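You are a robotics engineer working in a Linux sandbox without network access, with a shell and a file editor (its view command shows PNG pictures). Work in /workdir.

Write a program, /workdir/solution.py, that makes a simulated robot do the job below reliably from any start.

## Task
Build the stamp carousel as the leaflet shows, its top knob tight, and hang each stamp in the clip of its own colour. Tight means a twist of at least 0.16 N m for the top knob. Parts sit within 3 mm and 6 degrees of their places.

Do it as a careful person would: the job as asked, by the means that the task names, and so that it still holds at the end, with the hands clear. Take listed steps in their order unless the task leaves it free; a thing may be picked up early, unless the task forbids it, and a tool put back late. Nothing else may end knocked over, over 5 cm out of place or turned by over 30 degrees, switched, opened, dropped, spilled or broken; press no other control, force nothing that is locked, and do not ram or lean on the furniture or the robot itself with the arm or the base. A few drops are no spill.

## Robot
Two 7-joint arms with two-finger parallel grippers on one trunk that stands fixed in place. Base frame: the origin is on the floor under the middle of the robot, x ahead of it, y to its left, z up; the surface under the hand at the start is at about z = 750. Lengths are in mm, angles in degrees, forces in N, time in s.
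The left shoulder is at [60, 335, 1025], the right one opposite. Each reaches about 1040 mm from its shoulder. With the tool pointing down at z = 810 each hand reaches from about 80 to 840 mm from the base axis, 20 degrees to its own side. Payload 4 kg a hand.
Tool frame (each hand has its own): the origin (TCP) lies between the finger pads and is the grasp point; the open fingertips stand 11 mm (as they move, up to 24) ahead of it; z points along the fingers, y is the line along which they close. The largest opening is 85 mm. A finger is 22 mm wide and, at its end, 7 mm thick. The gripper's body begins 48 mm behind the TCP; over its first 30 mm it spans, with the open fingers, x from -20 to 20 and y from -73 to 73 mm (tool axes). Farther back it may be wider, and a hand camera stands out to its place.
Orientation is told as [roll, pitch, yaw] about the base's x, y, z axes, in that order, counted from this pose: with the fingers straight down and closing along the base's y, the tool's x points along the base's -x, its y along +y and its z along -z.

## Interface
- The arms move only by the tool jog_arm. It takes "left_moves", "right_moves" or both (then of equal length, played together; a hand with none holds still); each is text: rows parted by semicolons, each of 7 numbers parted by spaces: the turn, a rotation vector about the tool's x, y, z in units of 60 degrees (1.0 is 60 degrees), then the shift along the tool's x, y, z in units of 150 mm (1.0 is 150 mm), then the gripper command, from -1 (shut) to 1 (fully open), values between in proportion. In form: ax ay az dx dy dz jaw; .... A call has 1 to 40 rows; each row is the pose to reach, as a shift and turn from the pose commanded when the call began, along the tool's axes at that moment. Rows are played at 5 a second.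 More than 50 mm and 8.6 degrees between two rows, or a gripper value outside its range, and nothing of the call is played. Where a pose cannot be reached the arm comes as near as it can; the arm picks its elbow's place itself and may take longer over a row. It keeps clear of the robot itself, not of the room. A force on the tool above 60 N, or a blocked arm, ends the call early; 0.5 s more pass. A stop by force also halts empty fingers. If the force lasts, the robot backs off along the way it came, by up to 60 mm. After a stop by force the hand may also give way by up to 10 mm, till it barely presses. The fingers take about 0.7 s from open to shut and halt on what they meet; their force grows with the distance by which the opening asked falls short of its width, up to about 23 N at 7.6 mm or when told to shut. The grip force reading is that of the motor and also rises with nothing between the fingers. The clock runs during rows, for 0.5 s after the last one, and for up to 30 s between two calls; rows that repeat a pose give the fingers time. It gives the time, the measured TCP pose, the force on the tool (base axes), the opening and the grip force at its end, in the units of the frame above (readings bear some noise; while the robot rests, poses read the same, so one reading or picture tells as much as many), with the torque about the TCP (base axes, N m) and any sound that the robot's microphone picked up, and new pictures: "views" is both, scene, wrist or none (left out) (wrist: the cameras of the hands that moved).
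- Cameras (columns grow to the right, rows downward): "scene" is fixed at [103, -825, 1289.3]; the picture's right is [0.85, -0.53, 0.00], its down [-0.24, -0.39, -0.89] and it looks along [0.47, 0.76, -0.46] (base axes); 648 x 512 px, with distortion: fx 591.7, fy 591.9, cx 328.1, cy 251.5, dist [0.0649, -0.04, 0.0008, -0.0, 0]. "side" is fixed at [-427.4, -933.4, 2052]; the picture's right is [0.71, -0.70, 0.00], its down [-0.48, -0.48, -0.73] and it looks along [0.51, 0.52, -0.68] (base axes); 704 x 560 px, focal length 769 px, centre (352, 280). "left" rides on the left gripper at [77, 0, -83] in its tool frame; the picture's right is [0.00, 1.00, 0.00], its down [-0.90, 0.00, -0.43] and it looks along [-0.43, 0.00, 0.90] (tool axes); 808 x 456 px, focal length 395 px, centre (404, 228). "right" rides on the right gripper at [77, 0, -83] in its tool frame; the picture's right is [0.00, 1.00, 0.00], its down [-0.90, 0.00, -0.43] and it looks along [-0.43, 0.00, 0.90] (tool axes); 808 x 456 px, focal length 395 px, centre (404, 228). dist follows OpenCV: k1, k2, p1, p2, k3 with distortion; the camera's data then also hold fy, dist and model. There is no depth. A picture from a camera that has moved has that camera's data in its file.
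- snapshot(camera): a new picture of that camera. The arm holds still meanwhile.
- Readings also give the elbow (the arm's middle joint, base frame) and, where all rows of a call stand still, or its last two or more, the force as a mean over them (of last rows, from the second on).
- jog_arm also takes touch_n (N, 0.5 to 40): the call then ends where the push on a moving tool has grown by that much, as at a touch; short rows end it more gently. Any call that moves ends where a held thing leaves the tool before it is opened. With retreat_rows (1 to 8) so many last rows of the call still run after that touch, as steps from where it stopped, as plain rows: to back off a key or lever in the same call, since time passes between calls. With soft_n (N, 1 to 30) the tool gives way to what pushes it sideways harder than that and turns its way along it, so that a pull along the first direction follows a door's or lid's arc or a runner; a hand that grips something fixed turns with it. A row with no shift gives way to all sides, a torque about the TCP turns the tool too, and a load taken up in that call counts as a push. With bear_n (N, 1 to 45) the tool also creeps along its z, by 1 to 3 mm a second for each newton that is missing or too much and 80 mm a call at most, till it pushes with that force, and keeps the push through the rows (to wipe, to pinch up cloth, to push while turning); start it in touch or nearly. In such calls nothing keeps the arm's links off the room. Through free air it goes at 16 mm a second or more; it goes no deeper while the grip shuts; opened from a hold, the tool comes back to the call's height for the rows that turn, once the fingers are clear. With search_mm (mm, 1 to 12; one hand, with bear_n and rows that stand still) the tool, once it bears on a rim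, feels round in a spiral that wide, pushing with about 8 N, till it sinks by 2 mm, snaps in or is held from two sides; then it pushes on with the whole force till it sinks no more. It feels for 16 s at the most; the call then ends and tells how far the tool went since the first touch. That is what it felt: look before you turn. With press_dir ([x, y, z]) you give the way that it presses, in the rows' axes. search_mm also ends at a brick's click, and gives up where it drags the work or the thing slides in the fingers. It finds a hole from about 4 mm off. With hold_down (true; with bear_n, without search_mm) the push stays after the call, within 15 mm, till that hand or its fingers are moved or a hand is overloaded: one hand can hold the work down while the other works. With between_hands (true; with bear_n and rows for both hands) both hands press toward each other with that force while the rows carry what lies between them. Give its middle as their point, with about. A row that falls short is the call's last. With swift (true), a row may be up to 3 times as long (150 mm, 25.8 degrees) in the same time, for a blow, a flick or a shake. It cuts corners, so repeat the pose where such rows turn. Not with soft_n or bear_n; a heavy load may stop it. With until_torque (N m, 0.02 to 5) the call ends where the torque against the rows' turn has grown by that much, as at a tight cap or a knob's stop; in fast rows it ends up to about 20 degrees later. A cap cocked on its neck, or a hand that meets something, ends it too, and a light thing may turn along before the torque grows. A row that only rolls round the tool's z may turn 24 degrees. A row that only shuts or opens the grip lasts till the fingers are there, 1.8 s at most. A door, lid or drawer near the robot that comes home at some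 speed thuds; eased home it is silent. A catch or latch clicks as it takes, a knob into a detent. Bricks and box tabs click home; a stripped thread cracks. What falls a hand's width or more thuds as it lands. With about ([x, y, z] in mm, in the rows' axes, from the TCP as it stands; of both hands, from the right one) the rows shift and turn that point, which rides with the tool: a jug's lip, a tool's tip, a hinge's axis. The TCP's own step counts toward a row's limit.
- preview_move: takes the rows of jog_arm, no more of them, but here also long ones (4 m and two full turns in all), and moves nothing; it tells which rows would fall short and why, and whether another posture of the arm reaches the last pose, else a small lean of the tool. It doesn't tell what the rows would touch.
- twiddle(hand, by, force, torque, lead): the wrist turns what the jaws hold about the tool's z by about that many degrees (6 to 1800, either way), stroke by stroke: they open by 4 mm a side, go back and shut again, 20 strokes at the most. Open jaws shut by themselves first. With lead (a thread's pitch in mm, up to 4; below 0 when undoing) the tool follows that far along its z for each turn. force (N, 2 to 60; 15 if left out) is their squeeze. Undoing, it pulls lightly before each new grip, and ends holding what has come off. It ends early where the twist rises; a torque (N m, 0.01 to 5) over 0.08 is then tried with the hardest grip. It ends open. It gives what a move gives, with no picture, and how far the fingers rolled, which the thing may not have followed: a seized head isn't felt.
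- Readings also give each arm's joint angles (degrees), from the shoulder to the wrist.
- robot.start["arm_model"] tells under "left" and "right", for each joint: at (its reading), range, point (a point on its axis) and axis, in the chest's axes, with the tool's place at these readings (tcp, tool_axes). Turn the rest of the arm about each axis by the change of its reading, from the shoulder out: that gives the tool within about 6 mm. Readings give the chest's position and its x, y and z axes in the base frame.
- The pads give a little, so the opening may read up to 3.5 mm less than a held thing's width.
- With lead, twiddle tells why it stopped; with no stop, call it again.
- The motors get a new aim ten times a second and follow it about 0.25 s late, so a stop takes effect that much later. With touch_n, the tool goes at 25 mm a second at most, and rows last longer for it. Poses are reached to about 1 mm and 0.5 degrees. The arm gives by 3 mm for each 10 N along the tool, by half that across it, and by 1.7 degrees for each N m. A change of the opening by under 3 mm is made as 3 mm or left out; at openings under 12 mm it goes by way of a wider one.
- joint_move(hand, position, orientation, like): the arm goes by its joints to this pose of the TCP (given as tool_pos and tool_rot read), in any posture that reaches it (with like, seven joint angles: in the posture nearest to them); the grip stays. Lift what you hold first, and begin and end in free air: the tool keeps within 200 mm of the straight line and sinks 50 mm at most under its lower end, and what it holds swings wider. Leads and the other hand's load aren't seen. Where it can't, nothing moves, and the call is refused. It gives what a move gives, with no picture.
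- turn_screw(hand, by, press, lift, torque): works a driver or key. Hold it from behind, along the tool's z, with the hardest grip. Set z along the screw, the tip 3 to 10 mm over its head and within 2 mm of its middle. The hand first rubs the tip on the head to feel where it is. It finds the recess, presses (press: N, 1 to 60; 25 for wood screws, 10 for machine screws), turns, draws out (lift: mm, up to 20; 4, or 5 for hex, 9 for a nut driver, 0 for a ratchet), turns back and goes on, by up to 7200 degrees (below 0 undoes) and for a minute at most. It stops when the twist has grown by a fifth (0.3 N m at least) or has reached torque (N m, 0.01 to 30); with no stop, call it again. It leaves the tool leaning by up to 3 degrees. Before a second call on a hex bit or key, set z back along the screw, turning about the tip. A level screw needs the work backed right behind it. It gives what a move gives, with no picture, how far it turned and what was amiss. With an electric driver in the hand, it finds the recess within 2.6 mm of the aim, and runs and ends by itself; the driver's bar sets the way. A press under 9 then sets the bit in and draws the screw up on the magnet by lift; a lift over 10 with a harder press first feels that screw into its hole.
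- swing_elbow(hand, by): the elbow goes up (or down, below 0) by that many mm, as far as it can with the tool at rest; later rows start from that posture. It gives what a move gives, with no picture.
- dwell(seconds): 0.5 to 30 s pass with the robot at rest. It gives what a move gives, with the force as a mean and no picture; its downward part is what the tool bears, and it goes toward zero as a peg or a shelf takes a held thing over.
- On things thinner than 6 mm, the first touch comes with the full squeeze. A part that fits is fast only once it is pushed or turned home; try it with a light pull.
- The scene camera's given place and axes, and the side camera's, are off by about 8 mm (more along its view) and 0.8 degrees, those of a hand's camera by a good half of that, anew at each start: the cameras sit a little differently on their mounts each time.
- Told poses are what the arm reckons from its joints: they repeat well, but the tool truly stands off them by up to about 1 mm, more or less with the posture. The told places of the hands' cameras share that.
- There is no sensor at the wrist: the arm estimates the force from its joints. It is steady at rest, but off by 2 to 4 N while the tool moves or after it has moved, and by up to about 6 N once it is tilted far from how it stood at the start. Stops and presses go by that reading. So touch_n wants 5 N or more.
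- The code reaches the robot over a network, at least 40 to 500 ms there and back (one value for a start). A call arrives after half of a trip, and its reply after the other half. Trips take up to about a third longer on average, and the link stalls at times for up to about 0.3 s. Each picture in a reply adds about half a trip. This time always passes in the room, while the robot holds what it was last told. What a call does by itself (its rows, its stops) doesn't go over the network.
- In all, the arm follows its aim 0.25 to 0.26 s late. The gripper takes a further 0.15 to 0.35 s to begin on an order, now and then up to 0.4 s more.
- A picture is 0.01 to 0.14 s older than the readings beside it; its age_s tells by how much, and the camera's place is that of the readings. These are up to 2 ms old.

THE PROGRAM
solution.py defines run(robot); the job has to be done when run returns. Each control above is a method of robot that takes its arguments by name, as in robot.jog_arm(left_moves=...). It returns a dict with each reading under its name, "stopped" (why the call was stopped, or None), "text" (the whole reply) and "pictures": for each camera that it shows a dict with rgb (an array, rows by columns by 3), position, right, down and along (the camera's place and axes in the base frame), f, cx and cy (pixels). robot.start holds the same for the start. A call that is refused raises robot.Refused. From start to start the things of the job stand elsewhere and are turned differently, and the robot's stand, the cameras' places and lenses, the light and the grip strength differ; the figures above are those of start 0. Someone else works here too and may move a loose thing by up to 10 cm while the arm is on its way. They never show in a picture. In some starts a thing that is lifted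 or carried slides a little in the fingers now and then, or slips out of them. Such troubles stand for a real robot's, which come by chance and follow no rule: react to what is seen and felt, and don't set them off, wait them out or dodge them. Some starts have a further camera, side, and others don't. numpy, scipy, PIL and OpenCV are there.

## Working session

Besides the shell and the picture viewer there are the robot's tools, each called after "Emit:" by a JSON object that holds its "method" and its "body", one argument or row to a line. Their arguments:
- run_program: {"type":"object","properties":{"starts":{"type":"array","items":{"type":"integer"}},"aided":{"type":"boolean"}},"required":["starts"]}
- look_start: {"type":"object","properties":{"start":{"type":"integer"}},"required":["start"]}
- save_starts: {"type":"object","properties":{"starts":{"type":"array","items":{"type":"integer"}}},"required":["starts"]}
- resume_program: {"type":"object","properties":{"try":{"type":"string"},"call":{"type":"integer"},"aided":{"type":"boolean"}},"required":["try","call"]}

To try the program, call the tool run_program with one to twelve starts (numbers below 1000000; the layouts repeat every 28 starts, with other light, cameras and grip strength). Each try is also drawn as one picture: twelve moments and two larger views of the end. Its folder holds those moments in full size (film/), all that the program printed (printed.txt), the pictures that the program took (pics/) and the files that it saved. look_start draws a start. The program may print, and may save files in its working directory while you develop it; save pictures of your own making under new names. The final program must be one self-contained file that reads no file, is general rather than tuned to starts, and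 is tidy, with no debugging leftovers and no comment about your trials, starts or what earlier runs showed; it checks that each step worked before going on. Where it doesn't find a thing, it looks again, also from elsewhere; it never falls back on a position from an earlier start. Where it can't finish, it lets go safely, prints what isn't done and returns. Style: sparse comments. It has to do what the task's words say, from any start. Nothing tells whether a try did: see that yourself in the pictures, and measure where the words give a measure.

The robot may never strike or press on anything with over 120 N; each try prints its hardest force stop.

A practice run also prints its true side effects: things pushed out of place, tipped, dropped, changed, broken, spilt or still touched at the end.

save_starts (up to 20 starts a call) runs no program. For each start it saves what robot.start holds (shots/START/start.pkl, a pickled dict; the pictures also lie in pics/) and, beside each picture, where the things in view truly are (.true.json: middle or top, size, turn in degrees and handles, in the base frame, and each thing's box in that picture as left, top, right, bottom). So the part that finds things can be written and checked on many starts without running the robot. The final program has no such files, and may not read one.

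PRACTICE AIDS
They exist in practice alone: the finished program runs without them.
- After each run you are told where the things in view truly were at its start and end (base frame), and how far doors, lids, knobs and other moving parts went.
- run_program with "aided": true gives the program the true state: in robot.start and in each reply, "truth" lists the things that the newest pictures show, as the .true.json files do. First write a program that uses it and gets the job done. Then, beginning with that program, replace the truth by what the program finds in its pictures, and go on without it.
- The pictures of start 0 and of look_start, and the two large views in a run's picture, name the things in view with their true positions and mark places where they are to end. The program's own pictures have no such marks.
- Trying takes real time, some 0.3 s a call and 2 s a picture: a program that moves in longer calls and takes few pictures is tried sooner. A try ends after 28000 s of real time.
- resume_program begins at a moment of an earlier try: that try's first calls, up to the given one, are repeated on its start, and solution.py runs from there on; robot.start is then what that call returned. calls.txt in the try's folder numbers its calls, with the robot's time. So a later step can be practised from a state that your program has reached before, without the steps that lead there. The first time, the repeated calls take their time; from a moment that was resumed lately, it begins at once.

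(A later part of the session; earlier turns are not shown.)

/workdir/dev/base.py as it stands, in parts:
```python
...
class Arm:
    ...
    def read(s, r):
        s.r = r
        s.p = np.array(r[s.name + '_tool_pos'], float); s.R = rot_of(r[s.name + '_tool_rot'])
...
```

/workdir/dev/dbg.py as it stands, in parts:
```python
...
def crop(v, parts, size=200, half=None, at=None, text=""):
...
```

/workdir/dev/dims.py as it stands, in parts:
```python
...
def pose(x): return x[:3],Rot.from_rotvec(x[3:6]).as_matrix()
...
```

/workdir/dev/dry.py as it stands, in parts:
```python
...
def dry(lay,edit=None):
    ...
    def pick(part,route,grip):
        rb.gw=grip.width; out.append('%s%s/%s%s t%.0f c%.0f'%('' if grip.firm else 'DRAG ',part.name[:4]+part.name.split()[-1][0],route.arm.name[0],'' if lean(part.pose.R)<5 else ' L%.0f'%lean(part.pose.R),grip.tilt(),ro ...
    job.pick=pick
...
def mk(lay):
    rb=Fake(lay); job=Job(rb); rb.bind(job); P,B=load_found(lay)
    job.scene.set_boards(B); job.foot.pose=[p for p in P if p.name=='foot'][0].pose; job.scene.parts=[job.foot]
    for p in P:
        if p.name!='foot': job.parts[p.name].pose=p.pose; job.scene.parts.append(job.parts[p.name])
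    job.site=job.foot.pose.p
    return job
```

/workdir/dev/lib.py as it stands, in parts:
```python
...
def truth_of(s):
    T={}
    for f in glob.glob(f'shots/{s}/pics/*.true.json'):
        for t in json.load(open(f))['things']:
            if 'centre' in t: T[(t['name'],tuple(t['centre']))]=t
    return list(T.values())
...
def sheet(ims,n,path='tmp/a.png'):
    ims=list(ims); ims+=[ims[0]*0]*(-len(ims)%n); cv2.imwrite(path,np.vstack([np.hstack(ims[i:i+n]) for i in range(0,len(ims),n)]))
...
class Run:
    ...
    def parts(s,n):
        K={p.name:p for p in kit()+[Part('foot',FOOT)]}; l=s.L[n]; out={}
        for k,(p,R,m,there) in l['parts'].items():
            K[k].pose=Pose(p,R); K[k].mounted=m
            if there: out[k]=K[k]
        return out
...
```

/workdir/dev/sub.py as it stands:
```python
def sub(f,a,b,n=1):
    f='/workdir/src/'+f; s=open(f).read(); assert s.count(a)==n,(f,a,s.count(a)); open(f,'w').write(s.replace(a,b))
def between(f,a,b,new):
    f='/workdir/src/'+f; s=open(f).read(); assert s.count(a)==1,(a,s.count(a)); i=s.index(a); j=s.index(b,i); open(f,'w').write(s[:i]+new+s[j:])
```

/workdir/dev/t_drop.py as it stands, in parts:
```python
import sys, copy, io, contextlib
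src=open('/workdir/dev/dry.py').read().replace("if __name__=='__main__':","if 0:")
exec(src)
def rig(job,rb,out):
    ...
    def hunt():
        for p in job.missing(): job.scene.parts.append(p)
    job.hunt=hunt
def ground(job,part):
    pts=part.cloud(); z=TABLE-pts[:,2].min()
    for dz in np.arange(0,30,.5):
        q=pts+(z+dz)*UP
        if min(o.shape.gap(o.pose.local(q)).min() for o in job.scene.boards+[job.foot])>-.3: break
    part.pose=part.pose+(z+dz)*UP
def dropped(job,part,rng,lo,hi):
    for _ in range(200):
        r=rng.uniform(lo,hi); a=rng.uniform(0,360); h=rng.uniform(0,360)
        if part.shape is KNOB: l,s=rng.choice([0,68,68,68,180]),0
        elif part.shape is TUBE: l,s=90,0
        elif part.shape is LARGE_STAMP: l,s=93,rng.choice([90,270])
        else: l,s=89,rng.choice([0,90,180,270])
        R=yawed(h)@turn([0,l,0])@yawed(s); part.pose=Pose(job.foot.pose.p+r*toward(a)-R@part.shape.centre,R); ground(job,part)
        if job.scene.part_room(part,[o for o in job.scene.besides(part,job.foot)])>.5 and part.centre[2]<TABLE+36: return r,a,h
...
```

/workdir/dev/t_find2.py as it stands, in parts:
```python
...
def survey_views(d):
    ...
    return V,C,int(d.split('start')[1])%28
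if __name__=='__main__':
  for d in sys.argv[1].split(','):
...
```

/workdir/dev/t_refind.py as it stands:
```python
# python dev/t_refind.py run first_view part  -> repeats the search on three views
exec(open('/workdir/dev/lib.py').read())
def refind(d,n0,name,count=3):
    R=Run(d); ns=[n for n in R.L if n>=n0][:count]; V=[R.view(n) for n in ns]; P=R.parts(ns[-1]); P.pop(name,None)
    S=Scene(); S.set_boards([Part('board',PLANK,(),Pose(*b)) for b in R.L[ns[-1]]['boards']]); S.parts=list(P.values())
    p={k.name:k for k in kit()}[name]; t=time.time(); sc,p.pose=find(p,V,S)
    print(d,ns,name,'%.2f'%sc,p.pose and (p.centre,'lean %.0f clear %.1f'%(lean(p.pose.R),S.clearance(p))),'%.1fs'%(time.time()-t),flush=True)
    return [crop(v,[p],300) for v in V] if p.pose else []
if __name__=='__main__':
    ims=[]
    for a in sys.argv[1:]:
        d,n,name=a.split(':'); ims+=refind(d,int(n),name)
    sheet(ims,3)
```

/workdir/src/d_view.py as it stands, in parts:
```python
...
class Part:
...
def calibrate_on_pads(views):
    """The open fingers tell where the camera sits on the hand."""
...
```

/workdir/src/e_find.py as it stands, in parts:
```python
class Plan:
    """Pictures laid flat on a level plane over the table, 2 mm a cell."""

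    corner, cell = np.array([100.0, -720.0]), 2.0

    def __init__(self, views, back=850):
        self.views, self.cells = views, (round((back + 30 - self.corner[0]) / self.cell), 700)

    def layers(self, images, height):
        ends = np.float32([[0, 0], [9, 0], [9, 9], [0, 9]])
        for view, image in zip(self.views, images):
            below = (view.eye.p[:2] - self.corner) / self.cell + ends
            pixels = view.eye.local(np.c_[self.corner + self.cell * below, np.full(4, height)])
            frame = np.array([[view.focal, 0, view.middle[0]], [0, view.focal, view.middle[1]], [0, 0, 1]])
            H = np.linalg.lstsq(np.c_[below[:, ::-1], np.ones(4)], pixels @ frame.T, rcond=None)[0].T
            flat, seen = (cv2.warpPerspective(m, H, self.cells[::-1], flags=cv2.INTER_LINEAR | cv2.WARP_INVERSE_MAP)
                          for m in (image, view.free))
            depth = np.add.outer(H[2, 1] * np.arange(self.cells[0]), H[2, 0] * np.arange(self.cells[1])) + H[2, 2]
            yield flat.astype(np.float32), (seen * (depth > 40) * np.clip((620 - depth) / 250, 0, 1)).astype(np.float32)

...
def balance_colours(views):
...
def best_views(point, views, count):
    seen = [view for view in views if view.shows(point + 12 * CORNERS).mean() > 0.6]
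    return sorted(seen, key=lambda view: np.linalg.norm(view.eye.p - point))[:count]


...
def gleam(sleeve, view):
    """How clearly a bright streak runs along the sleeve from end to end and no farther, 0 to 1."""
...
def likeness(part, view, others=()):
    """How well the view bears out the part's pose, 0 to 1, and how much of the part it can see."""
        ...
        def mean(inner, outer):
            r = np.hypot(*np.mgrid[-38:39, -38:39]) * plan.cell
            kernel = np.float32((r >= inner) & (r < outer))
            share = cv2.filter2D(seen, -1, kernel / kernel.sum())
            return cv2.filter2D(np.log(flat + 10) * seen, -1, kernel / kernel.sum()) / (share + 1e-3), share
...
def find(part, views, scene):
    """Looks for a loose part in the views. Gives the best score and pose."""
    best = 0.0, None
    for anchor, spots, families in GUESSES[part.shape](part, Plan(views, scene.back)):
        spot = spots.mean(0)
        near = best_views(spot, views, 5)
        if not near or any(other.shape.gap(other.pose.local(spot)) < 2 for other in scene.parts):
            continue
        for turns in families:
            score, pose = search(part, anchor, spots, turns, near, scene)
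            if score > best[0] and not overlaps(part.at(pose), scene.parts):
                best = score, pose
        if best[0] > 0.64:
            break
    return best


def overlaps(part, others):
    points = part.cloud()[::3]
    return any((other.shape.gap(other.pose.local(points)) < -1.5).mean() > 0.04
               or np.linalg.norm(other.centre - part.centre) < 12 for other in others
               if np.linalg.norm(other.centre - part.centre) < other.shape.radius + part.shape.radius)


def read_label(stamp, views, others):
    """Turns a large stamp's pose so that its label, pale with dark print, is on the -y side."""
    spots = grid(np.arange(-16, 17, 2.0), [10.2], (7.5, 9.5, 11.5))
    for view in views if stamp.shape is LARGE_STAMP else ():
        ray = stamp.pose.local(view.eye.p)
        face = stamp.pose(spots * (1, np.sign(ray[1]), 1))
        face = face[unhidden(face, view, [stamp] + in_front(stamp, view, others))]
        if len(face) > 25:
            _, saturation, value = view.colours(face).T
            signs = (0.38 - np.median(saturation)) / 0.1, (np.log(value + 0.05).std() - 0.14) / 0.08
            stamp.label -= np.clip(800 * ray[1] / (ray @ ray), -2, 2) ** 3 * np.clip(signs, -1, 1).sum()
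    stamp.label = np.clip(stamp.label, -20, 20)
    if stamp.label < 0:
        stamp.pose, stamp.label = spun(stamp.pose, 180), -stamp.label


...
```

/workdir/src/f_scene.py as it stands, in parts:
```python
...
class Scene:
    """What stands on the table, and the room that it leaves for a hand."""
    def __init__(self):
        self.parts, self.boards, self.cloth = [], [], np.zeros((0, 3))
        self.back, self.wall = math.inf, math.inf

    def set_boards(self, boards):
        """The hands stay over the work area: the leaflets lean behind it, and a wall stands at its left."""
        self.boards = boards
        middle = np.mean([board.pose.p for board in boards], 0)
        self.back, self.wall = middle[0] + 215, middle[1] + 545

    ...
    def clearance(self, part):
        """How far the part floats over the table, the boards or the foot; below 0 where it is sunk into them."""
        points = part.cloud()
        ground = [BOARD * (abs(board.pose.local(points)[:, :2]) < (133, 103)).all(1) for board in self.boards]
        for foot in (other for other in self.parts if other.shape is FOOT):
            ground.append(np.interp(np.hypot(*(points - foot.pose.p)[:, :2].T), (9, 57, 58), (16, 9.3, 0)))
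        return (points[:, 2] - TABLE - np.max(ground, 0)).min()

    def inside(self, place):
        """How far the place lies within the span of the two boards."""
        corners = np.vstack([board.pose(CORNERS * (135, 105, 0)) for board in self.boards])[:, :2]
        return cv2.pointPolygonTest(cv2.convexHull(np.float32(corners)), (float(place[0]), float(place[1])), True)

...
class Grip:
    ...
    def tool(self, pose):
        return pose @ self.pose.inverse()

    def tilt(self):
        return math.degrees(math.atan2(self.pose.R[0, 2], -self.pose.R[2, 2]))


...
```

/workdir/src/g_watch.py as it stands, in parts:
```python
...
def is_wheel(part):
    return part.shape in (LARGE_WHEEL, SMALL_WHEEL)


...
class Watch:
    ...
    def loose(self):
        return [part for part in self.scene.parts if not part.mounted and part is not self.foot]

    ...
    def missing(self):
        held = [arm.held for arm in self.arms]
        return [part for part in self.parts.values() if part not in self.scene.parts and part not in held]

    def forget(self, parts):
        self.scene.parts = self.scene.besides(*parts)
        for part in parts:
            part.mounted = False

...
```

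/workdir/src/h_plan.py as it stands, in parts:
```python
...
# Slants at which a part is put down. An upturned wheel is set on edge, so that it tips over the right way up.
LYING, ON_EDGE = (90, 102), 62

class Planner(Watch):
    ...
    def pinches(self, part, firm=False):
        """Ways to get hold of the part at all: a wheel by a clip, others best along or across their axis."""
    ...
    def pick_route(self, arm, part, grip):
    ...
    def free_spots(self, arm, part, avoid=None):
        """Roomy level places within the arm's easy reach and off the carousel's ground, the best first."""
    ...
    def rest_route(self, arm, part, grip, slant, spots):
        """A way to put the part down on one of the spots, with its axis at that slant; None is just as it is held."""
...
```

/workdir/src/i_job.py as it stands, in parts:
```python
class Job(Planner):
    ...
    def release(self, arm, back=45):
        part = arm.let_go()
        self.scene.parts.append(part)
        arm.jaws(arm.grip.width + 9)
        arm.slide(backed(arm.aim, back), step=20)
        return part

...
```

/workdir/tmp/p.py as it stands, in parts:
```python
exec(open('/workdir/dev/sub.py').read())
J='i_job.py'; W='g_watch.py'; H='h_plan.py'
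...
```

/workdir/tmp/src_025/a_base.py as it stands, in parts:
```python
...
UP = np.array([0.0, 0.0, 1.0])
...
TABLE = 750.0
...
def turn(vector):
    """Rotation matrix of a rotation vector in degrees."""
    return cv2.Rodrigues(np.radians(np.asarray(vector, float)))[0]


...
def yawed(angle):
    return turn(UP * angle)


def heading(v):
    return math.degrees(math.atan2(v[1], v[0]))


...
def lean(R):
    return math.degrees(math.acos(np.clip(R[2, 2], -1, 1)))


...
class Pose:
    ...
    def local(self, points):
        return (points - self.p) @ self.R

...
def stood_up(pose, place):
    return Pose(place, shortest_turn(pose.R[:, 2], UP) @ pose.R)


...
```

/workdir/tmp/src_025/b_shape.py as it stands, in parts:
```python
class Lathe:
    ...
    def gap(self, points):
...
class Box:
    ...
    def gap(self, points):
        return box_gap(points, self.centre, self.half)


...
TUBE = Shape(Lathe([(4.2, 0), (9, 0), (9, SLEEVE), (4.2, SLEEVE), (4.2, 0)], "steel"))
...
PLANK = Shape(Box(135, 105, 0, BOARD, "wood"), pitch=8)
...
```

```bash
cd /workdir && export OMP_NUM_THREADS=1 OPENBLAS_NUM_THREADS=1 && sed -n 91,105p runs/023_start9/log.txt | cut -c1-130; sed -n 573,625p runs/023_start6/log.txt | grep -v "foot\|seated" | cut -c1-110; python dev/t_refind.py "023_start8:490:second sleeve" "023_start8:496:second sleeve" "023_start9:124:large wheel" "023_start6:544:small wheel"
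```

```text
== hunt cpu 30 wall 265
#76 178 l join [ 309.5  335.3 1060. ] miss [-0.4  0.4  0. ] 0.3 F[ 2 -1  0] w37.2 
#77 186 r join [423.8 -54.5 982. ] miss [-0.2  0.3  0.4] 0.1 F[0 0 2] w26.8 
#78 187 r jog_ [423.8 -54.5 982. ] miss [-0.4  0.2 -0.2] 0.0 F[1 0 2] w85.1 
#80 192 r join [436.4 -35.1 982. ] miss [-0.   0.1 -0.1] 0.2 F[ 1 -1  3] w85.1 
#82 199 r join [459.6 -53.3 982. ] miss [ 0.1 -0.2 -0.2] 0.2 F[ 2 -2  0] w85.1 
    foot True 0.75 [430.9 -43.7 750. ] [0.3 0.5 0.4]
    seated large wheel False 0.06 [441.7 -52.3 936.1] lean 0.1 yaw -119.8
    found large wheel NOT
#84 209 r join [ 306.8 -334.3 1060. ] miss [-0.3  0.4  0.1] 0.2 F[1 0 0] w85.1 
#85 216 l join [351.8 109.6 982. ] miss [-0.1 -0.3 -0.4] 0.1 F[0 1 1] w37.2 
#86 218 l jog_ [351.8 109.6 982. ] miss [-0.1 -0.2 -0.3] 0.1 F[0 1 1] w84.7 
#88 220 l join [491.8 109.6 982. ] miss [ 0.2 -0.  -0.4] 0.2 F[ 2  0 -1] w84.7 
#90 226 l join [504.8 -23.4 982. ] miss [-0.3 -0.2 -0.2] 0.3 F[ 2  0 -1] w84.7 
#92 228 l join [504.8 146.6 982. ] miss [-0.3  0.2  0.4] 0.1 F[ 1 -1 -2] w84.7 
== hunt cpu 108 wall 1327
#500 1004 l join [449.4  30.  982. ] miss [-0.1 -0.2 -0. ] 0.3 F[2 1 0] w84.9 
#502 1009 l join [458.7   8.8 982. ] miss [ 0.2 -0.1  0. ] 0.2 F[ 1  1 -1] w84.9 
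#504 1015 l join [484.5  23.  982. ] miss [-0.3 -0.3 -0.3] 0.2 F[ 2  0 -2] w84.9 
    found small wheel NOT
#506 1032 l join [341.2 232.3 982. ] miss [-0.  -0.3  0.1] 0.3 F[1 1 0] w84.9 
#508 1034 l join [481.2 232.3 982. ] miss [ 0.2  0.4 -0.4] 0.2 F[ 0 -1 -1] w84.9 
#510 1040 l join [494.2  99.3 982. ] miss [ 0.5  0.2 -0.1] 0.1 F[ 1  1 -1] w84.9 
#512 1042 l join [494.2 269.3 982. ] miss [0.2 0.2 0.1] 0.2 F[2 0 0] w84.9 
#514 1047 l join [607.2 232.3 982. ] miss [ 0.3 -0.1 -0.4] 0.3 F[0 0 1] w84.9 
#516 1052 l join [494.2 305.3 982. ] miss [ 0.6 -0.5 -0.1] 0.3 F[ 0  0 -1] w84.9 
    found small wheel NOT
#518 1066 l join [ 309.3  335.4 1060. ] miss [-0.1 -0.6  0.4] 0.4 F[ 2  0 -1] w84.9 
#519 1075 r join [ 308.7 -313.3  982. ] miss [ 0.1 -0.4  0.5] 0.2 F[-2  0  1] w85.2 
#521 1081 r join [ 441.5 -313.9  982. ] miss [-0.2 -0.1  0.2] 0.3 F[-2  0  1] w85.2 
#523 1086 r join [ 454.5 -180.9  982. ] miss [ 0.3  0.4 -0.2] 0.4 F[-1  1  0] w85.2 
#525 1088 r join [ 454.5 -350.9  982. ] miss [ 0.  -0.7 -0. ] 0.2 F[-1  2  1] w85.2 
#527 1094 r join [ 567.5 -313.9  982. ] miss [-0.4  0.  -0. ] 0.2 F[-1  0  0] w85.2 
#529 1098 r join [ 454.5 -386.9  982. ] miss [ 0.1 -0.3 -0.1] 0.1 F[0 0 1] w85.2 
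    found small wheel [635.2  62.5 768.1] lean 0 yaw 130 0.60 label 0.00
== pick small wheel left lean 0 tilt 0 cam -35  [635.2  62.5 768.1]
#531 1106 r join [ 309.6 -335.2 1060. ] miss [-0.1  0.3 -0.5] 0.3 F[0 0 1] w85.2 
#532 1110 l join [635.2  62.5 864.6] miss [ 0.1 -0.7  0. ] 0.3 F[ 0  1 -1] w84.9 
#534 1111 l jog_ [635.2  62.5 835.4] miss [ 0.1 -0.1 -0.5] 0.2 F[ 2  1 -1] w39.9 
#535 1112 l jog_ [635.2  62.5 835.4] miss [-0.  -0.1 -0.6] 0.2 F[ 2  1 -1] w39.9 
#537 1113 l jog_ [632.8  60.2 817. ] miss [ 0.6 -0.1  0.3] 0.1 F[0 0 0] w39.9 
#538 1115 l jog_ to10 [632.8  60.2 792. ] miss [ 0.2 -0.1 -0.1] 0.1 F[1 1 0] w39.9 
#539 1116 l jog_ [632.8  60.2 792. ] miss [ 0.1 -0.1 -0.3] 0.1 F[1 1 0] w0.0 
#540 1118 l jog_ [632.8  60.2 792. ] miss [ 0.1 -0.1 -0.3] 0.1 F[1 1 0] w39.9 
#541 1119 l jog_ [635.2  62.5 835.4] miss [-0.   0.1  0. ] 0.2 F[ 0  0 -2] w39.9 
!! pick: the small wheel could not be taken
== hunt cpu 127 wall 1497
#542 1120 l jog_ [635.2  62.5 864.6] miss [-0.1  0.7  0.1] 0.3 F[ 1  2 -1] w39.9 
#543 1127 l join [614.7  57.7 982. ] miss [-0.5 -0.   0.2] 0.2 F[1 0 0] w39.9 
#544 1129 l jog_ [614.7  57.7 982. ] miss [-0.6 -0.   0. ] 0.2 F[1 0 0] w85.2 
#546 1134 l join [620.1  48.5 982. ] miss [-0.1  0.  -0.4] 0.1 F[ 2 -1  0] w85.2 
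#548 1140 l join [632.4  73.9 982. ] miss [ 0.5 -0.8  0. ] 0.1 F[ 0 -1 -1] w85.2 
    found small wheel NOT
#550 1154 l join [321.7 238.9 982. ] miss [ 0.4 -0.1  0.1] 0.1 F[ 0 -1 -1] w85.2 
#552 1156 l join [461.7 238.9 982. ] miss [ 0.1 -0.2  0. ] 0.1 F[ 0  0 -1] w85.2 
#554 1162 l join [474.7 105.9 982. ] miss [ 0.1  0.2 -0.4] 0.2 F[2 0 0] w85.2 
#556 1164 l join [474.7 275.9 982. ] miss [-0.4 -0.   0.2] 0.2 F[ 1  0 -1] w85.2 
#558 1169 l join [587.7 238.9 982. ] miss [0.7 0.1 0. ] 0.3 F[ 0 -1  0] w85.2 
#560 1174 l join [474.7 311.9 982. ] miss [ 0.3  0.2 -0.5] 0.3 F[1 0 0] w85.2 
    found small wheel NOT
023_start8 [490, 492, 494] second sleeve 0.82 (array([ 450.58, -173.86,  766.86]), 'lean 90 clear -0.1') 0.9s
023_start8 [496, 498, 500] second sleeve 0.86 (array([ 450.46, -174.1 ,  766.85]), 'lean 90 clear -0.1') 0.8s
023_start9 [124, 126, 128] large wheel 0.79 (array([446.05, -96.81, 768.43]), 'lean 7 clear -0.0') 3.6s
023_start6 [545, 547, 549] small wheel 0.85 (array([632.39,  60.28, 758.05]), 'lean 180 clear -0.5') 2.4s
```

View /workdir/tmp/a.png

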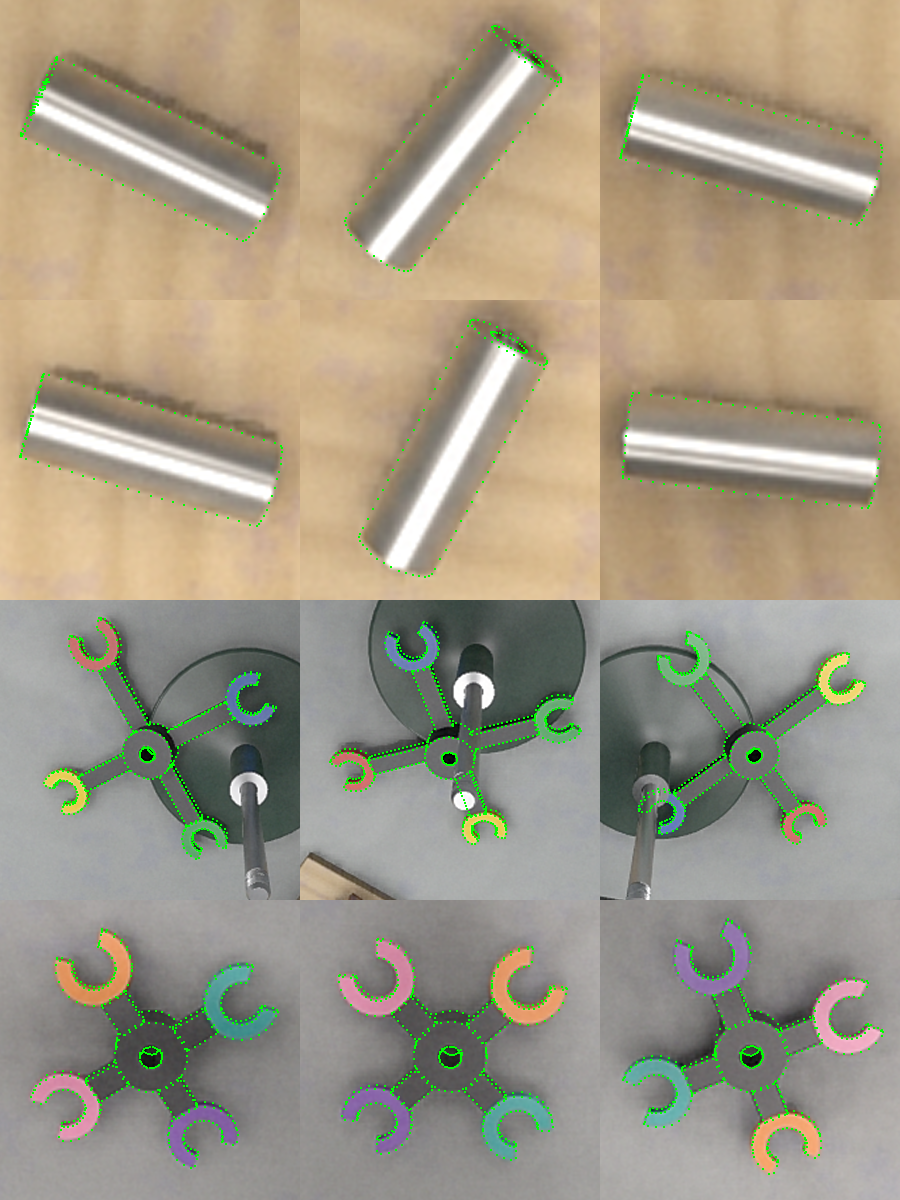

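```bash
cd /workdir && export OMP_NUM_THREADS=1 OPENBLAS_NUM_THREADS=1 && (python dev/t_find2.py 0,3,7,10,11,13,17,022_start29,022_start58,023_start6,023_start8 false sl > tmp/f0a.txt & python dev/t_find2.py 19,20,21,23,26,021_start31,021_start45,022_start88,022_start117,023_start9,023_start12 false sl > tmp/f0b.txt; wait); cat tmp/f0a.txt tmp/f0b.txt; python - <<'E'
s=open('/workdir/dev/t_drop.py').read()
s=s.replace("        elif part.shape is TUBE: l,s=90,0\n","        elif part.shape is TUBE: l,s=90,0\n        elif is_wheel(part): l,s=rng.choice([0,180,180]),0\n")
s=s.replace("        for p in job.missing(): job.scene.parts.append(p)\n    job.hunt=hunt","        for p in job.missing(): job.scene.parts.append(p)\n    job.hunt=hunt\n    _rel=job.release\n    def release(arm,back=45):\n        p=_rel(arm,back)\n        if is_wheel(p) and 45<lean(p.pose.R)<90: p.pose=stood_up(p.pose,p.pose.p); ground(job,p)\n        return p\n    job.release=release")
open('/workdir/dev/t_drop.py','w').write(s)
E
```

```text
0 foot 0.77 la78 sm80 re79 ye81 gr_60 bl76 pi_85 or81 te76 pu77 kn74 fi92 se83 || false fi52[ 635 -719  759] 26s
3 foot 0.61 la79 sm83 re80 ye82 gr71 bl_80 pi77 or81 te_85 pu76 kn87 fi92 se_82 || false fi41[ 542 -539  777] 25s
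7 foot 0.50 la79 sm84 re77 ye_84 gr_73 bl75 pi78 or82 te78 pu81 kn86 fi92 se82 || false fi53[  99 -475  766] 27s
10 foot 0.58 la82 sm76 re79 ye85 gr73 bl_80 pi76 or83 te82 pu81 kn83 fi82 se90 || false fi47[263  16 760] 25s
11 foot 0.76 la79 sm83 re81 ye_81 gr_72 bl80 pi_87 or82 te81 pu80 kn85 fi93 se_89 || false 26s
13 foot 0.47 la79 sm81 re_70 ye74 gr_70 bl78 pi80 or80 te76 pu73 kn83 fi89 se83 || false 26s
17 foot 0.56 la83 sm84 re76 ye80 gr_71 bl79 pi77 or80 te_86 pu75 kn84 fi91 se_86 || false fi48[443  36 758] 26s
29 foot 0.55 la87 sm84 re85 ye84 gr75 bl81 pi81 or84 te78 pu_87 kn85 fi89 se90 || false 23s
58 foot 0.70 la80 sm80 re78 ye80 gr76 bl78 pi76 or_74 te78 pu73 kn85 fi81 se81 || false 25s
t6 foot 0.74 la83 sm79 re80 ye84 gr80 bl_85 pi71 or_77 te72 pu70 kn74 fi79 se_82 || false fi54[284 226 759] 27s
t8 foot 0.69 la86 sm81 re83 ye85 gr77 bl82 pi78 or78 te_86 pu77 kn79 fi87 se_90 || false fi57[171 300 761] 24s
19 foot 0.65 la80 sm82 re_72 ye77 gr_82 bl72 pi79 or81 te86 pu72 kn79 fi81 se89 || false 24s
20 foot 0.59 la82 sm83 re_70 ye_72 gr71 bl77 pi77 or_84 te_84 pu_80 kn86 fi88 se_86 || false 25s
21 foot 0.68 la77 sm82 re81 ye_69 gr76 bl79 pi76 or79 te75 pu72 kn81 fi85 se_83 || false 23s
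23 foot 0.54 la81 sm76 re83 ye80 gr75 bl77 pi72 or78 te77 pu_86 kn_83 fi91 se_88 || false fi55[ 175 -172  764] 24s
26 foot 0.58 la81 sm81 re84 ye82 gr74 bl81 pi71 or78 te82 pu74 kn82 fi87 se_74 || false fi43[ 742 -414  766] 29s
31 foot 0.63 la71 sm79 re72 ye75 gr63 bl_73 pi72 or80 te_81 pu77 kn82 fi86 se_72 || false fi46[ 227 -488  759] 29s
45 foot 0.58 la81 sm85 re71 ye75 gr_67 bl73 pi78 or82 te_89 pu80 kn87 fi95 se_84 || false fi49[444  38 758] 24s
88 foot 0.59 la82 sm81 re_83 ye79 gr75 bl77 pi_86 or83 te81 pu74 kn86 fi80 se93 || false fi44[ 717 -706  770] 24s
17 foot 0.68 la83 sm83 re_70 ye79 gr71 bl80 pi71 or78 te73 pu_77 kn81 fi77 se89 || false 26s
t9 foot 0.54 la77 sm80 re_84 ye78 gr67 bl74 pi76 or81 te_87 pu79 kn86 fi88 se86 || false fi46[ 250 -150  760] 24s
12 foot 0.55 la73 sm80 re_76 ye79 gr75 bl80 pi74 or81 te76 pu81 kn83 fi89 se83 || false fi63[ 244 -105  760] 24s
```

```bash
cd /workdir && export OMP_NUM_THREADS=1 OPENBLAS_NUM_THREADS=1 && (timeout 500 python dev/t_drop.py 3 "large w,small w" 8 60 220 > tmp/d1.txt 2>&1 & timeout 500 python dev/t_drop.py 10 "large w,small w" 8 60 220 > tmp/d2.txt 2>&1; wait); cat tmp/d1.txt tmp/d2.txt | cut -c1-230
```

```text
3 large  r74 a85 axis-157 L180 z12 FAIL False 72s DRAG larg/l L180 t-180, DRAG larg/l L180 t-180, DRAG larg/l L180 t180, DRAG larg/l L180 t-180, DRAG larg/l L180 t-180, DRAG larg/l L180 t-180, DRAG larg/l L180 t-180, DRAG larg/l L
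3 large  r86 a-96 axis136 L180 z8 FAIL False 59s DRAG larg/r L180 t-180, DRAG larg/r L180 t-180, purp/r t0, smal/l t25, larg/r L180 t-120, larg/r L180 t-120, larg/r L180 t-120, larg/r L180 t-120, larg/r L180 t-120, larg/r L180 t-1
3 large  r143 a155 axis56 L180 z8 FAIL False 65s DRAG larg/r L180 t-180, DRAG larg/l L180 t-180, DRAG larg/l L180 t-180, DRAG larg/r L180 t180, DRAG larg/l L180 t-180, DRAG larg/r L180 t180, DRAG larg/l L180 t-180, DRAG larg/r L18
3 large  r178 a-16 axis118 L0 z8 OK  1s larg/r t0 | 
3 large  r171 a105 axis-105 L180 z16 FAIL False 119s DRAG larg/l L180 t180, gree/l t0, gree/l t0, gree/l t0, gree/l t0, gree/l t0, gree/l t0, gree/l t0, gree/l t0, gree/l t0, gree/l t0, gree/l t0, gree/l t0, gree/l t0, gree/l t0, 
3 large  r216 a107 axis6 L0 z16 OK  0s larg/l t0 | 
3 large  r154 a170 axis109 L180 z8 FAIL False 75s DRAG larg/r L180 t180, DRAG larg/r L180 t180, DRAG larg/l L180 t-155, DRAG larg/r L180 t-180, DRAG larg/l L180 t180, DRAG larg/l L180 t-155, DRAG larg/r L180 t180, red /l t0, DRAG 
3 large  r65 a-105 axis-120 L0 z24 OK  1s larg/l t0 | 
3 small  r209 a75 axis152 L0 z15 OK  0s smal/l t0 | 
3 small  r179 a-100 axis179 L180 z16 FAIL False 12s pink/r t0, smal/r L180 t-120 | {'the right hand found no way there'}
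3 small  r169 a-65 axis-141 L180 z8 OK  11s DRAG smal/r L180 t180, DRAG smal/r L180 t-180, DRAG smal/r L180 t-180, DRAG smal/r L180 t-180, smal/r L180 t-120, smal/r t0 | 
3 small  r201 a37 axis-91 L180 z8 FAIL False 22s DRAG smal/l L180 t-180, DRAG smal/l L180 t180, DRAG smal/l L180 t180, DRAG smal/l L180 t180, DRAG smal/l L180 t180, DRAG smal/l L180 t180, DRAG smal/l L180 t180, DRAG smal/l L180 t1
3 small  r83 a-109 axis-146 L180 z9 OK  19s DRAG smal/l L180 t180, DRAG smal/r L180 t180, DRAG smal/r L180 t180, DRAG smal/r L180 t180, DRAG smal/r L180 t-180, smal/r L180 t-120, smal/r t0 | 
10 large  r195 a153 axis-169 L0 z8 OK  1s larg/r t0 | 
10 large  r114 a-153 axis64 L180 z8 OK  15s DRAG larg/l L180 t-180, DRAG larg/r L180 t-180, larg/l L180 t-120, larg/l t0 | 
10 large  r192 a-24 axis76 L180 z8 OK  4s larg/l L180 t-120, larg/l t0 | 
10 large  r82 a-34 axis115 L180 z12 OK  11s DRAG larg/r L180 t180, larg/l L180 t-120, larg/l t0 | 
10 large  r112 a102 axis116 L180 z8 FAIL False 56s DRAG larg/l L180 t180, DRAG larg/l L180 t-180, DRAG larg/l L180 t-180, DRAG larg/l L180 t180, DRAG larg/l L180 t-180, DRAG larg/l L180 t180, DRAG larg/l L180 t-180, DRAG larg/l L1
10 large  r113 a-116 axis171 L0 z21 OK  0s larg/r t0 | 
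10 large  r199 a-144 axis-122 L0 z8 OK  1s larg/l t0 | 
10 large  r84 a49 axis40 L0 z21 OK  1s larg/l t0 | 
10 small  r194 a-81 axis-157 L180 z16 FAIL False 104s pink/r t0, pink/r t0, pink/r t0, pink/r t0, pink/r t0, pink/r t0, pink/r t0, pink/r t0, pink/r t0, pink/r t0, pink/r t0, pink/r t0, pink/r t0, pink/r t0, pink/r t0, pink/r t0, 
10 small  r133 a158 axis49 L180 z8 OK  11s DRAG smal/r L180 t180, DRAG smal/l L180 t-180, smal/r L180 t-120, smal/r t0 | 
10 small  r78 a84 axis-168 L180 z10 OK  8s DRAG smal/l L180 t-180, DRAG smal/l L180 t-180, DRAG smal/l L180 t-180, smal/r L180 t-120, smal/r t0 | 
10 small  r189 a-57 axis-17 L0 z16 OK  1s smal/r t0 | 
10 small  r153 a162 axis-65 L180 z8 FAIL False 24s smal/l L180 t-120, smal/l L180 t-120, smal/l L180 t-120, smal/l L180 t-120, smal/l L180 t-120, smal/l L180 t-120, smal/l L180 t-120, smal/l L180 t-120 | {'the left hand found no w
10 small  r71 a-66 axis23 L180 z18 OK  16s DRAG smal/r L180 t-155, knob/r t0, smal/r L180 t-120, smal/r t0 | 
10 small  r115 a-173 axis11 L180 z8 OK  13s DRAG smal/l L180 t180, teal/r t0, smal/r L180 t-120, smal/r t0 | 
10 small  r113 a100 axis65 L180 z8 OK  11s DRAG smal/l L180 t-180, DRAG smal/l L180 t-180, DRAG smal/l L180 t-180, DRAG smal/l L180 t-180, smal/r L180 t-120, smal/r t0 | 
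```

```bash
cd /workdir && export OMP_NUM_THREADS=1 OPENBLAS_NUM_THREADS=1 && cat > tmp/t.py <<'E'
exec(open('/workdir/dev/dry.py').read().replace("if __name__=='__main__':","if 0:"))
job=mk(3); w=job.parts['small wheel']; job.forget([p for p in job.loose() if p is not w]); 
for pos in (621,142),(330,0),(450,-250),(600,-250):
  for yaw in 0,30:
    w.pose=Pose((*pos,TABLE+17),yawed(yaw)@turn([180,0,0]))
    G=job.pinches(w,True); G=[(c,g) for c,g in G if abs(abs(g.tilt())-120)<3]
    out=[]
    for c,g in G:
        t=g.tool(w.pose); 
        if (t.R[:,2]@(w.centre-t.p))<0: continue
        s='%.0f c%.0f'%(heading(t.R[:,2]),c)
        for a in job.arms:
            p=job.pick_route(a,w,g); r=job.rest_route(a,w,g,ON_EDGE,job.free_spots(a,w))
            s+=' %s%s%s'%(a.name[0],'P' if p else '-','R' if r else '-')
        out.append(s)
    print(pos,yaw,len(G),' | '.join(out))
E
python tmp/t.py; cat > tmp/t2.py <<'E'
import sys; sys.argv=['x']
exec(open('/workdir/dev/t_find2.py').read().replace("if __name__=='__main__':","if 0:"))
ims=[]
for d in '023_start12','023_start8','023_start6':
    V,C,s=survey_views(d); R=Run(d); n=[n for n,l in R.L.items() if len(l['parts'])>2][0]
    for h in C: W=[v for v in V if v.hand==h]; calibrate_on_pads(W); balance_colours(W)
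    S=Scene(); S.set_boards([Part('board',PLANK,(),Pose(*b)) for b in R.L[n]['boards']]); S.parts=list(R.parts(n).values())
    p=Part('x',TUBE); sc,p.pose=find(p,V,S); W=best_views(p.centre,V,4); print(d,sc,p.centre,S.inside(p.centre),[(likeness(p,v)[0],gleam(p,v)) for v in W])
    ims+=[crop(v,[p],250,80) for v in W]+[np.zeros((250,250,3),np.uint8)]*(4-len(W))
sheet(ims,4)
E
python tmp/t2.py
```

```text
(621, 142) 0 1 -15 c24 l-R r-R
(621, 142) 30 1 -45 c28 lPR r-R
(330, 0) 0 9 90 c12 l-R r-R | -0 c12 l-R r-R | -90 c12 lPR r-R | 75 c20 l-R r-R | -105 c20 lPR r-R | -15 c20 l-R r-R | -75 c20 l-R r-R | 105 c20 l-R rPR | 15 c20 l-R r-R
(330, 0) 30 9 30 c12 l-R r-R | 120 c12 l-R rPR | -60 c12 l-R r-R | 15 c20 l-R r-R | 105 c20 l-R rPR | -75 c20 l-R r-R | 135 c20 l-R rPR | 45 c20 l-R r-R | -45 c20 l-R r-R
(450, -250) 0 0 
(450, -250) 30 0 
(600, -250) 0 0 
(600, -250) 30 0 
023_start12 0.3104912411076588 [672.94 362.29 784.  ] 26.021209339988918 [(0.48093046769079084, np.float32(0.9600029)), (0.11139097766468753, np.float32(0.0)), (0.2525308894527262, np.float32(0.0)), (0.2303662551217135, np.float32(0.0))]
023_start8 0.44631415897852444 [ 768.48 -575.5   763.81] -278.20966313234203 [(0.5073808227641393, np.float32(0.0))]
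023_start6 0.5404082797642372 [284.95 226.08 758.88] -32.19802649410187 [(0.4864540628940026, np.float32(0.0)), (0.2664748503869965, np.float32(0.0)), (0.4650946854767051, np.float32(0.0)), (0.4911051557510551, np.float32(0.0))]
```

View /workdir/tmp/a.png

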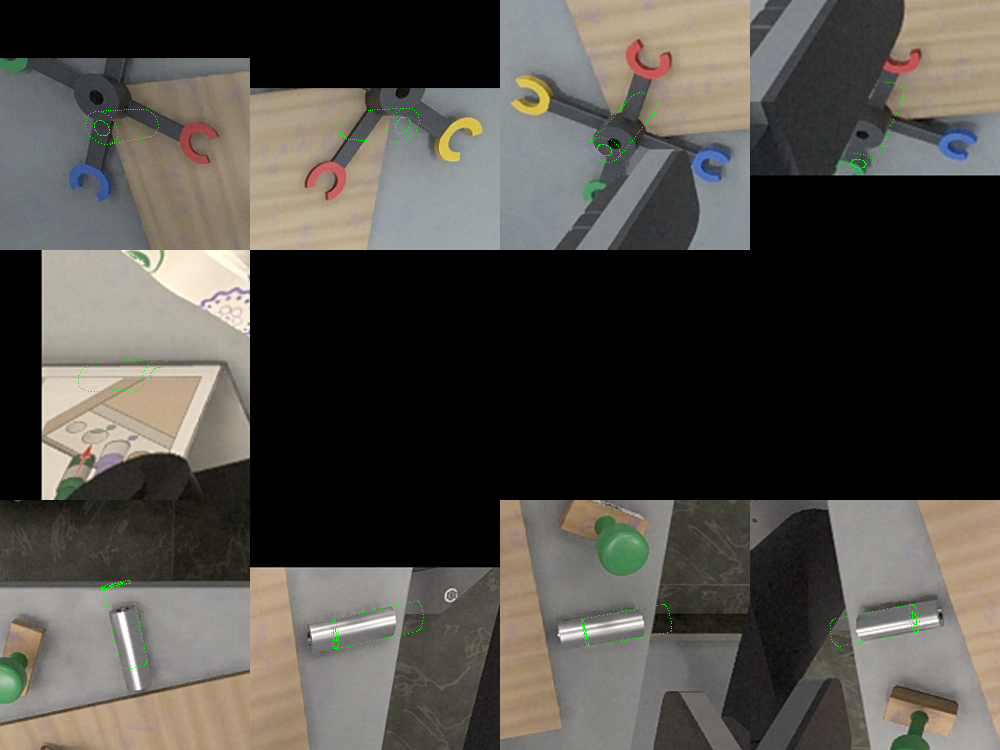

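```bash
cd /workdir && export OMP_NUM_THREADS=1 OPENBLAS_NUM_THREADS=1 && cat > tmp/e.py <<'E'
exec(open('/workdir/dev/sub.py').read())
between('e_find.py','def overlaps(','def read_label(','''def overlaps(part, others):
    inner = part.pose(part.shape.skin - 2 * part.shape.normals)[::3]
    return any((other.shape.gap(other.pose.local(inner)) < -0.5).mean() > 0.04
               or np.linalg.norm(other.centre - part.centre) < 12 for other in others
               if np.linalg.norm(other.centre - part.centre) < other.shape.radius + part.shape.radius)


''')
between('e_find.py','    corner, cell = np.array','    def layers(','''    cell = 2.0

    def __init__(self, views, front=100, back=850):
        self.views, self.corner = views, np.array([front, -720.0])
        self.cells = round((back + 30 - front) / self.cell), 700

''')
sub('e_find.py','Plan(views, scene.back)','Plan(views, scene.front, scene.back)')
sub('f_scene.py','self.back, self.wall = math.inf, math.inf','self.front, self.back, self.wall = -math.inf, math.inf, math.inf')
sub('f_scene.py','self.back, self.wall = middle[0] + 215, middle[1] + 545','self.front, self.back, self.wall = middle[0] - 265, middle[0] + 215, middle[1] + 545')
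E
python tmp/e.py; python - <<'E'
exec(open('/workdir/dev/lib.py').read())
for s in range(28):
    T=truth_of(s); B=[t['centre'] for t in T if 'board' in t['name']]
    if len(B)==2:
        m=np.mean(B,0); X=[t['centre'][0]-m[0] for t in T if any(k in t['name'] for k in ('stamp','sleeve','wheel','knob','foot')) and 'board' not in t['name']]
        print(s,'%.0f %.0f'%(min(X),max(X)),end=' | ')
E
echo; cat > tmp/t.py <<'E'
exec(open('/workdir/dev/dry.py').read().replace("if __name__=='__main__':","if 0:"))
job=mk(3); w=job.parts['small wheel']; job.forget([p for p in job.loose() if p is not w]); 
for pos in (621,142),(330,0),(450,-250),(600,-250),(450,250),(600,0):
  for yaw in 0,30:
    w.pose=Pose((*pos,TABLE+17),yawed(yaw)@turn([180,0,0])); w.pose+=-job.scene.clearance(w)*UP
    G=job.pinches(w,True); G=[(c,g) for c,g in G if abs(abs(g.tilt())-120)<3]
    out=[]
    for c,g in G:
        t=g.tool(w.pose); 
        if (t.R[:,2]@(w.centre-t.p))<0: continue
        s='%.0f c%.0f'%(heading(t.R[:,2]),c)
        for a in job.arms:
            p=job.pick_route(a,w,g); r=job.rest_route(a,w,g,ON_EDGE,job.free_spots(a,w))
            s+=' %s%s%s'%(a.name[0],'P' if p else '-','R' if r else '-')
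        out.append(s)
    print(pos,yaw,len(G),' | '.join(out))
E
python tmp/t.py
```

```text
0 -166 150 | 1 -130 128 | 2 -140 142 | 3 -138 142 | 4 -173 161 | 6 -159 147 | 7 -186 92 | 8 -196 109 | 9 -187 130 | 10 -182 112 | 11 -167 138 | 12 -138 162 | 14 -160 132 | 15 -158 156 | 16 -176 168 | 18 -190 122 | 19 -182 124 | 20 -194 107 | 21 -144 148 | 22 -170 188 | 23 -128 173 | 24 -171 127 | 25 -187 158 | 26 -188 118 | 27 -180 164 | 
(621, 142) 0 1 -15 c24 l-R r-R
(621, 142) 30 1 -45 c28 lPR r-R
(330, 0) 0 9 90 c12 l-R r-R | -0 c12 l-R r-R | -90 c12 lPR r-R | 75 c20 l-R r-R | -105 c20 lPR r-R | -15 c20 l-R r-R | -75 c20 l-R r-R | 105 c20 l-R rPR | 15 c20 l-R r-R
(330, 0) 30 9 30 c12 l-R r-R | 120 c12 l-R rPR | -60 c12 l-R r-R | 15 c20 l-R r-R | 105 c20 l-R rPR | -75 c20 l-R r-R | 135 c20 l-R rPR | 45 c20 l-R r-R | -45 c20 l-R r-R
(450, -250) 0 7 90 c11 l-R rPR | -0 c11 l-R r-R | 105 c18 l-R rPR | 75 c19 l-R rPR | -15 c19 l-R r-R | -75 c19 lPR rPR | 15 c19 l-R r-R
(450, -250) 30 10 120 c11 l-R rPR | 30 c11 l-R r-R | -60 c11 lPR rPR | 105 c18 l-R rPR | 135 c19 l-R rPR | 45 c19 l-R r-R | 15 c19 l-R r-R | -135 c19 l-R r-R | -75 c19 lPR rPR | -45 c19 lPR rPR
(600, -250) 0 0 
(600, -250) 30 0 
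(450, 250) 0 4 -0 c11 l-R r-R | 75 c19 lPR rPR | 15 c19 l-R r-R | -15 c19 l-R r-R
(450, 250) 30 6 120 c11 l-R rPR | 30 c11 lPR r-R | 135 c19 l-R rPR | 45 c19 lPR rPR | 15 c19 l-R r-R | 105 c19 lPR rPR
(600, 0) 0 4 90 c12 l-R rPR | -90 c12 lPR r-R | 75 c20 l-R rPR | -75 c20 lPR r-R
(600, 0) 30 5 -60 c12 lPR r-R | 30 c14 l-R rPR | -75 c20 lPR r-R | -45 c20 lPR r-R | 45 c21 l-R rPR
```

```bash
cd /workdir && export OMP_NUM_THREADS=1 OPENBLAS_NUM_THREADS=1 && sed -i 's/LYING, ON_EDGE = (90, 102), 62/LYING, ON_EDGE = (90, 102), 72/' src/h_plan.py && (timeout 560 python dev/t_drop.py 3 "large w,small w" 8 60 220 > tmp/d1.txt 2>&1 & timeout 560 python dev/t_drop.py 10 "large w,small w" 8 60 220 > tmp/d2.txt 2>&1; wait); cat tmp/d1.txt tmp/d2.txt | grep L180 | sed 's/ L180//g' | awk '{s=$0; if (length(s)>200) s=substr(s,1,140) " ... " substr(s,length(s)-55); print s}'
```

```text
3 large  r74 a85 axis-157 z12 FAIL False 74s DRAG larg/l t-180, DRAG larg/l t-180, DRAG larg/l t180, DRAG larg/l t-180, gree/l t0, DRAG larg ... AG larg/l t-180, DRAG larg/l t-180, DRAG larg/l t-180 | 
3 large  r86 a-96 axis136 z8 FAIL False 107s DRAG larg/r t-180, oran/r t0, pink/r t0, teal/r L92 t-58, purp/r t0, pink/r t0, smal/r t0, pink ... pink/r t0, pink/r t0, pink/r t0, pink/r t0, pink/r t0 | 
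3 large  r143 a155 axis56 z8 FAIL False 56s DRAG larg/r t-180, red /l t0, DRAG larg/l t-180, DRAG larg/l t-155, DRAG larg/l t-180, DRAG larg ... AG larg/l t-155, DRAG larg/l t-180, DRAG larg/l t-155 | 
3 large  r171 a105 axis-105 z16 OK  9s gree/l t0, larg/l t-135, larg/l t0 | 
3 large  r154 a170 axis109 z8 FAIL False 89s DRAG larg/r t180, DRAG larg/r t180, DRAG larg/l t-155, DRAG larg/r t-180, red /l t0, gree/l t0, ... red /l t0, red /l t0, red /l t0, red /l t0, red /l t0 | 
3 small  r179 a-100 axis179 z16 OK  3s smal/r t-135, smal/r t0 | 
3 small  r169 a-65 axis-141 z8 OK  12s DRAG smal/r t180, DRAG smal/r t-180, DRAG smal/r t-180, DRAG smal/r t-180, smal/r t-135, smal/r t0 | 
3 small  r201 a37 axis-91 z8 FAIL False 24s DRAG smal/l t-180, DRAG smal/l t180, DRAG smal/l t180, DRAG smal/l t180, DRAG smal/l t180, DRAG  ... DRAG smal/l t180, DRAG smal/l t-155, DRAG smal/l t180 | 
3 small  r83 a-109 axis-146 z9 OK  17s DRAG smal/l t180, DRAG smal/r t180, DRAG smal/r t180, DRAG smal/r t180, smal/r t-135, smal/r t0 | 
3 small  r89 a-91 axis2 z9 OK  15s DRAG smal/r t-180, DRAG smal/r t-180, DRAG smal/r t-180, DRAG smal/r t-180, smal/r t-135, smal/r t0 | 
3 small  r207 a74 axis-128 z15 OK  3s smal/l t-135, smal/l t0 | 
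10 large  r114 a-153 axis64 z8 OK  9s DRAG larg/l t-180, larg/l t-135, larg/l t0 | 
10 large  r192 a-24 axis76 z8 FAIL False 5s larg/l t-135 | {'the left hand found no way there'}
10 large  r82 a-34 axis115 z12 OK  4s larg/l t-135, larg/l t0 | 
10 large  r112 a102 axis116 z8 OK  3s larg/l t-135, larg/l t0 | 
10 small  r194 a-81 axis-157 z16 FAIL False 17s smal/l t-135, smal/l t-135, smal/l t-135, smal/l t-135, smal/l t-135, smal/l t-135, smal/l t-135, smal/l t-135 | {'the left hand found no way there'}
10 small  r133 a158 axis49 z8 OK  11s DRAG smal/r t180, DRAG smal/l t-180, smal/r t-135, smal/r t0 | 
10 small  r78 a84 axis-168 z10 OK  8s DRAG smal/l t-180, DRAG smal/l t-180, DRAG smal/l t-180, smal/r t-135, smal/r t0 | 
10 small  r153 a162 axis-65 z8 FAIL False 9s smal/r t-135 | {'the right hand found no way there'}
10 small  r71 a-66 axis23 z18 OK  14s DRAG smal/r t-155, knob/r t0, smal/r t-135, smal/r t0 | 
10 small  r115 a-173 axis11 z8 OK  8s DRAG smal/l t180, smal/r t-135, smal/r t0 | 
10 small  r113 a100 axis65 z8 OK  3s smal/r t-135, smal/r t0 | 
```

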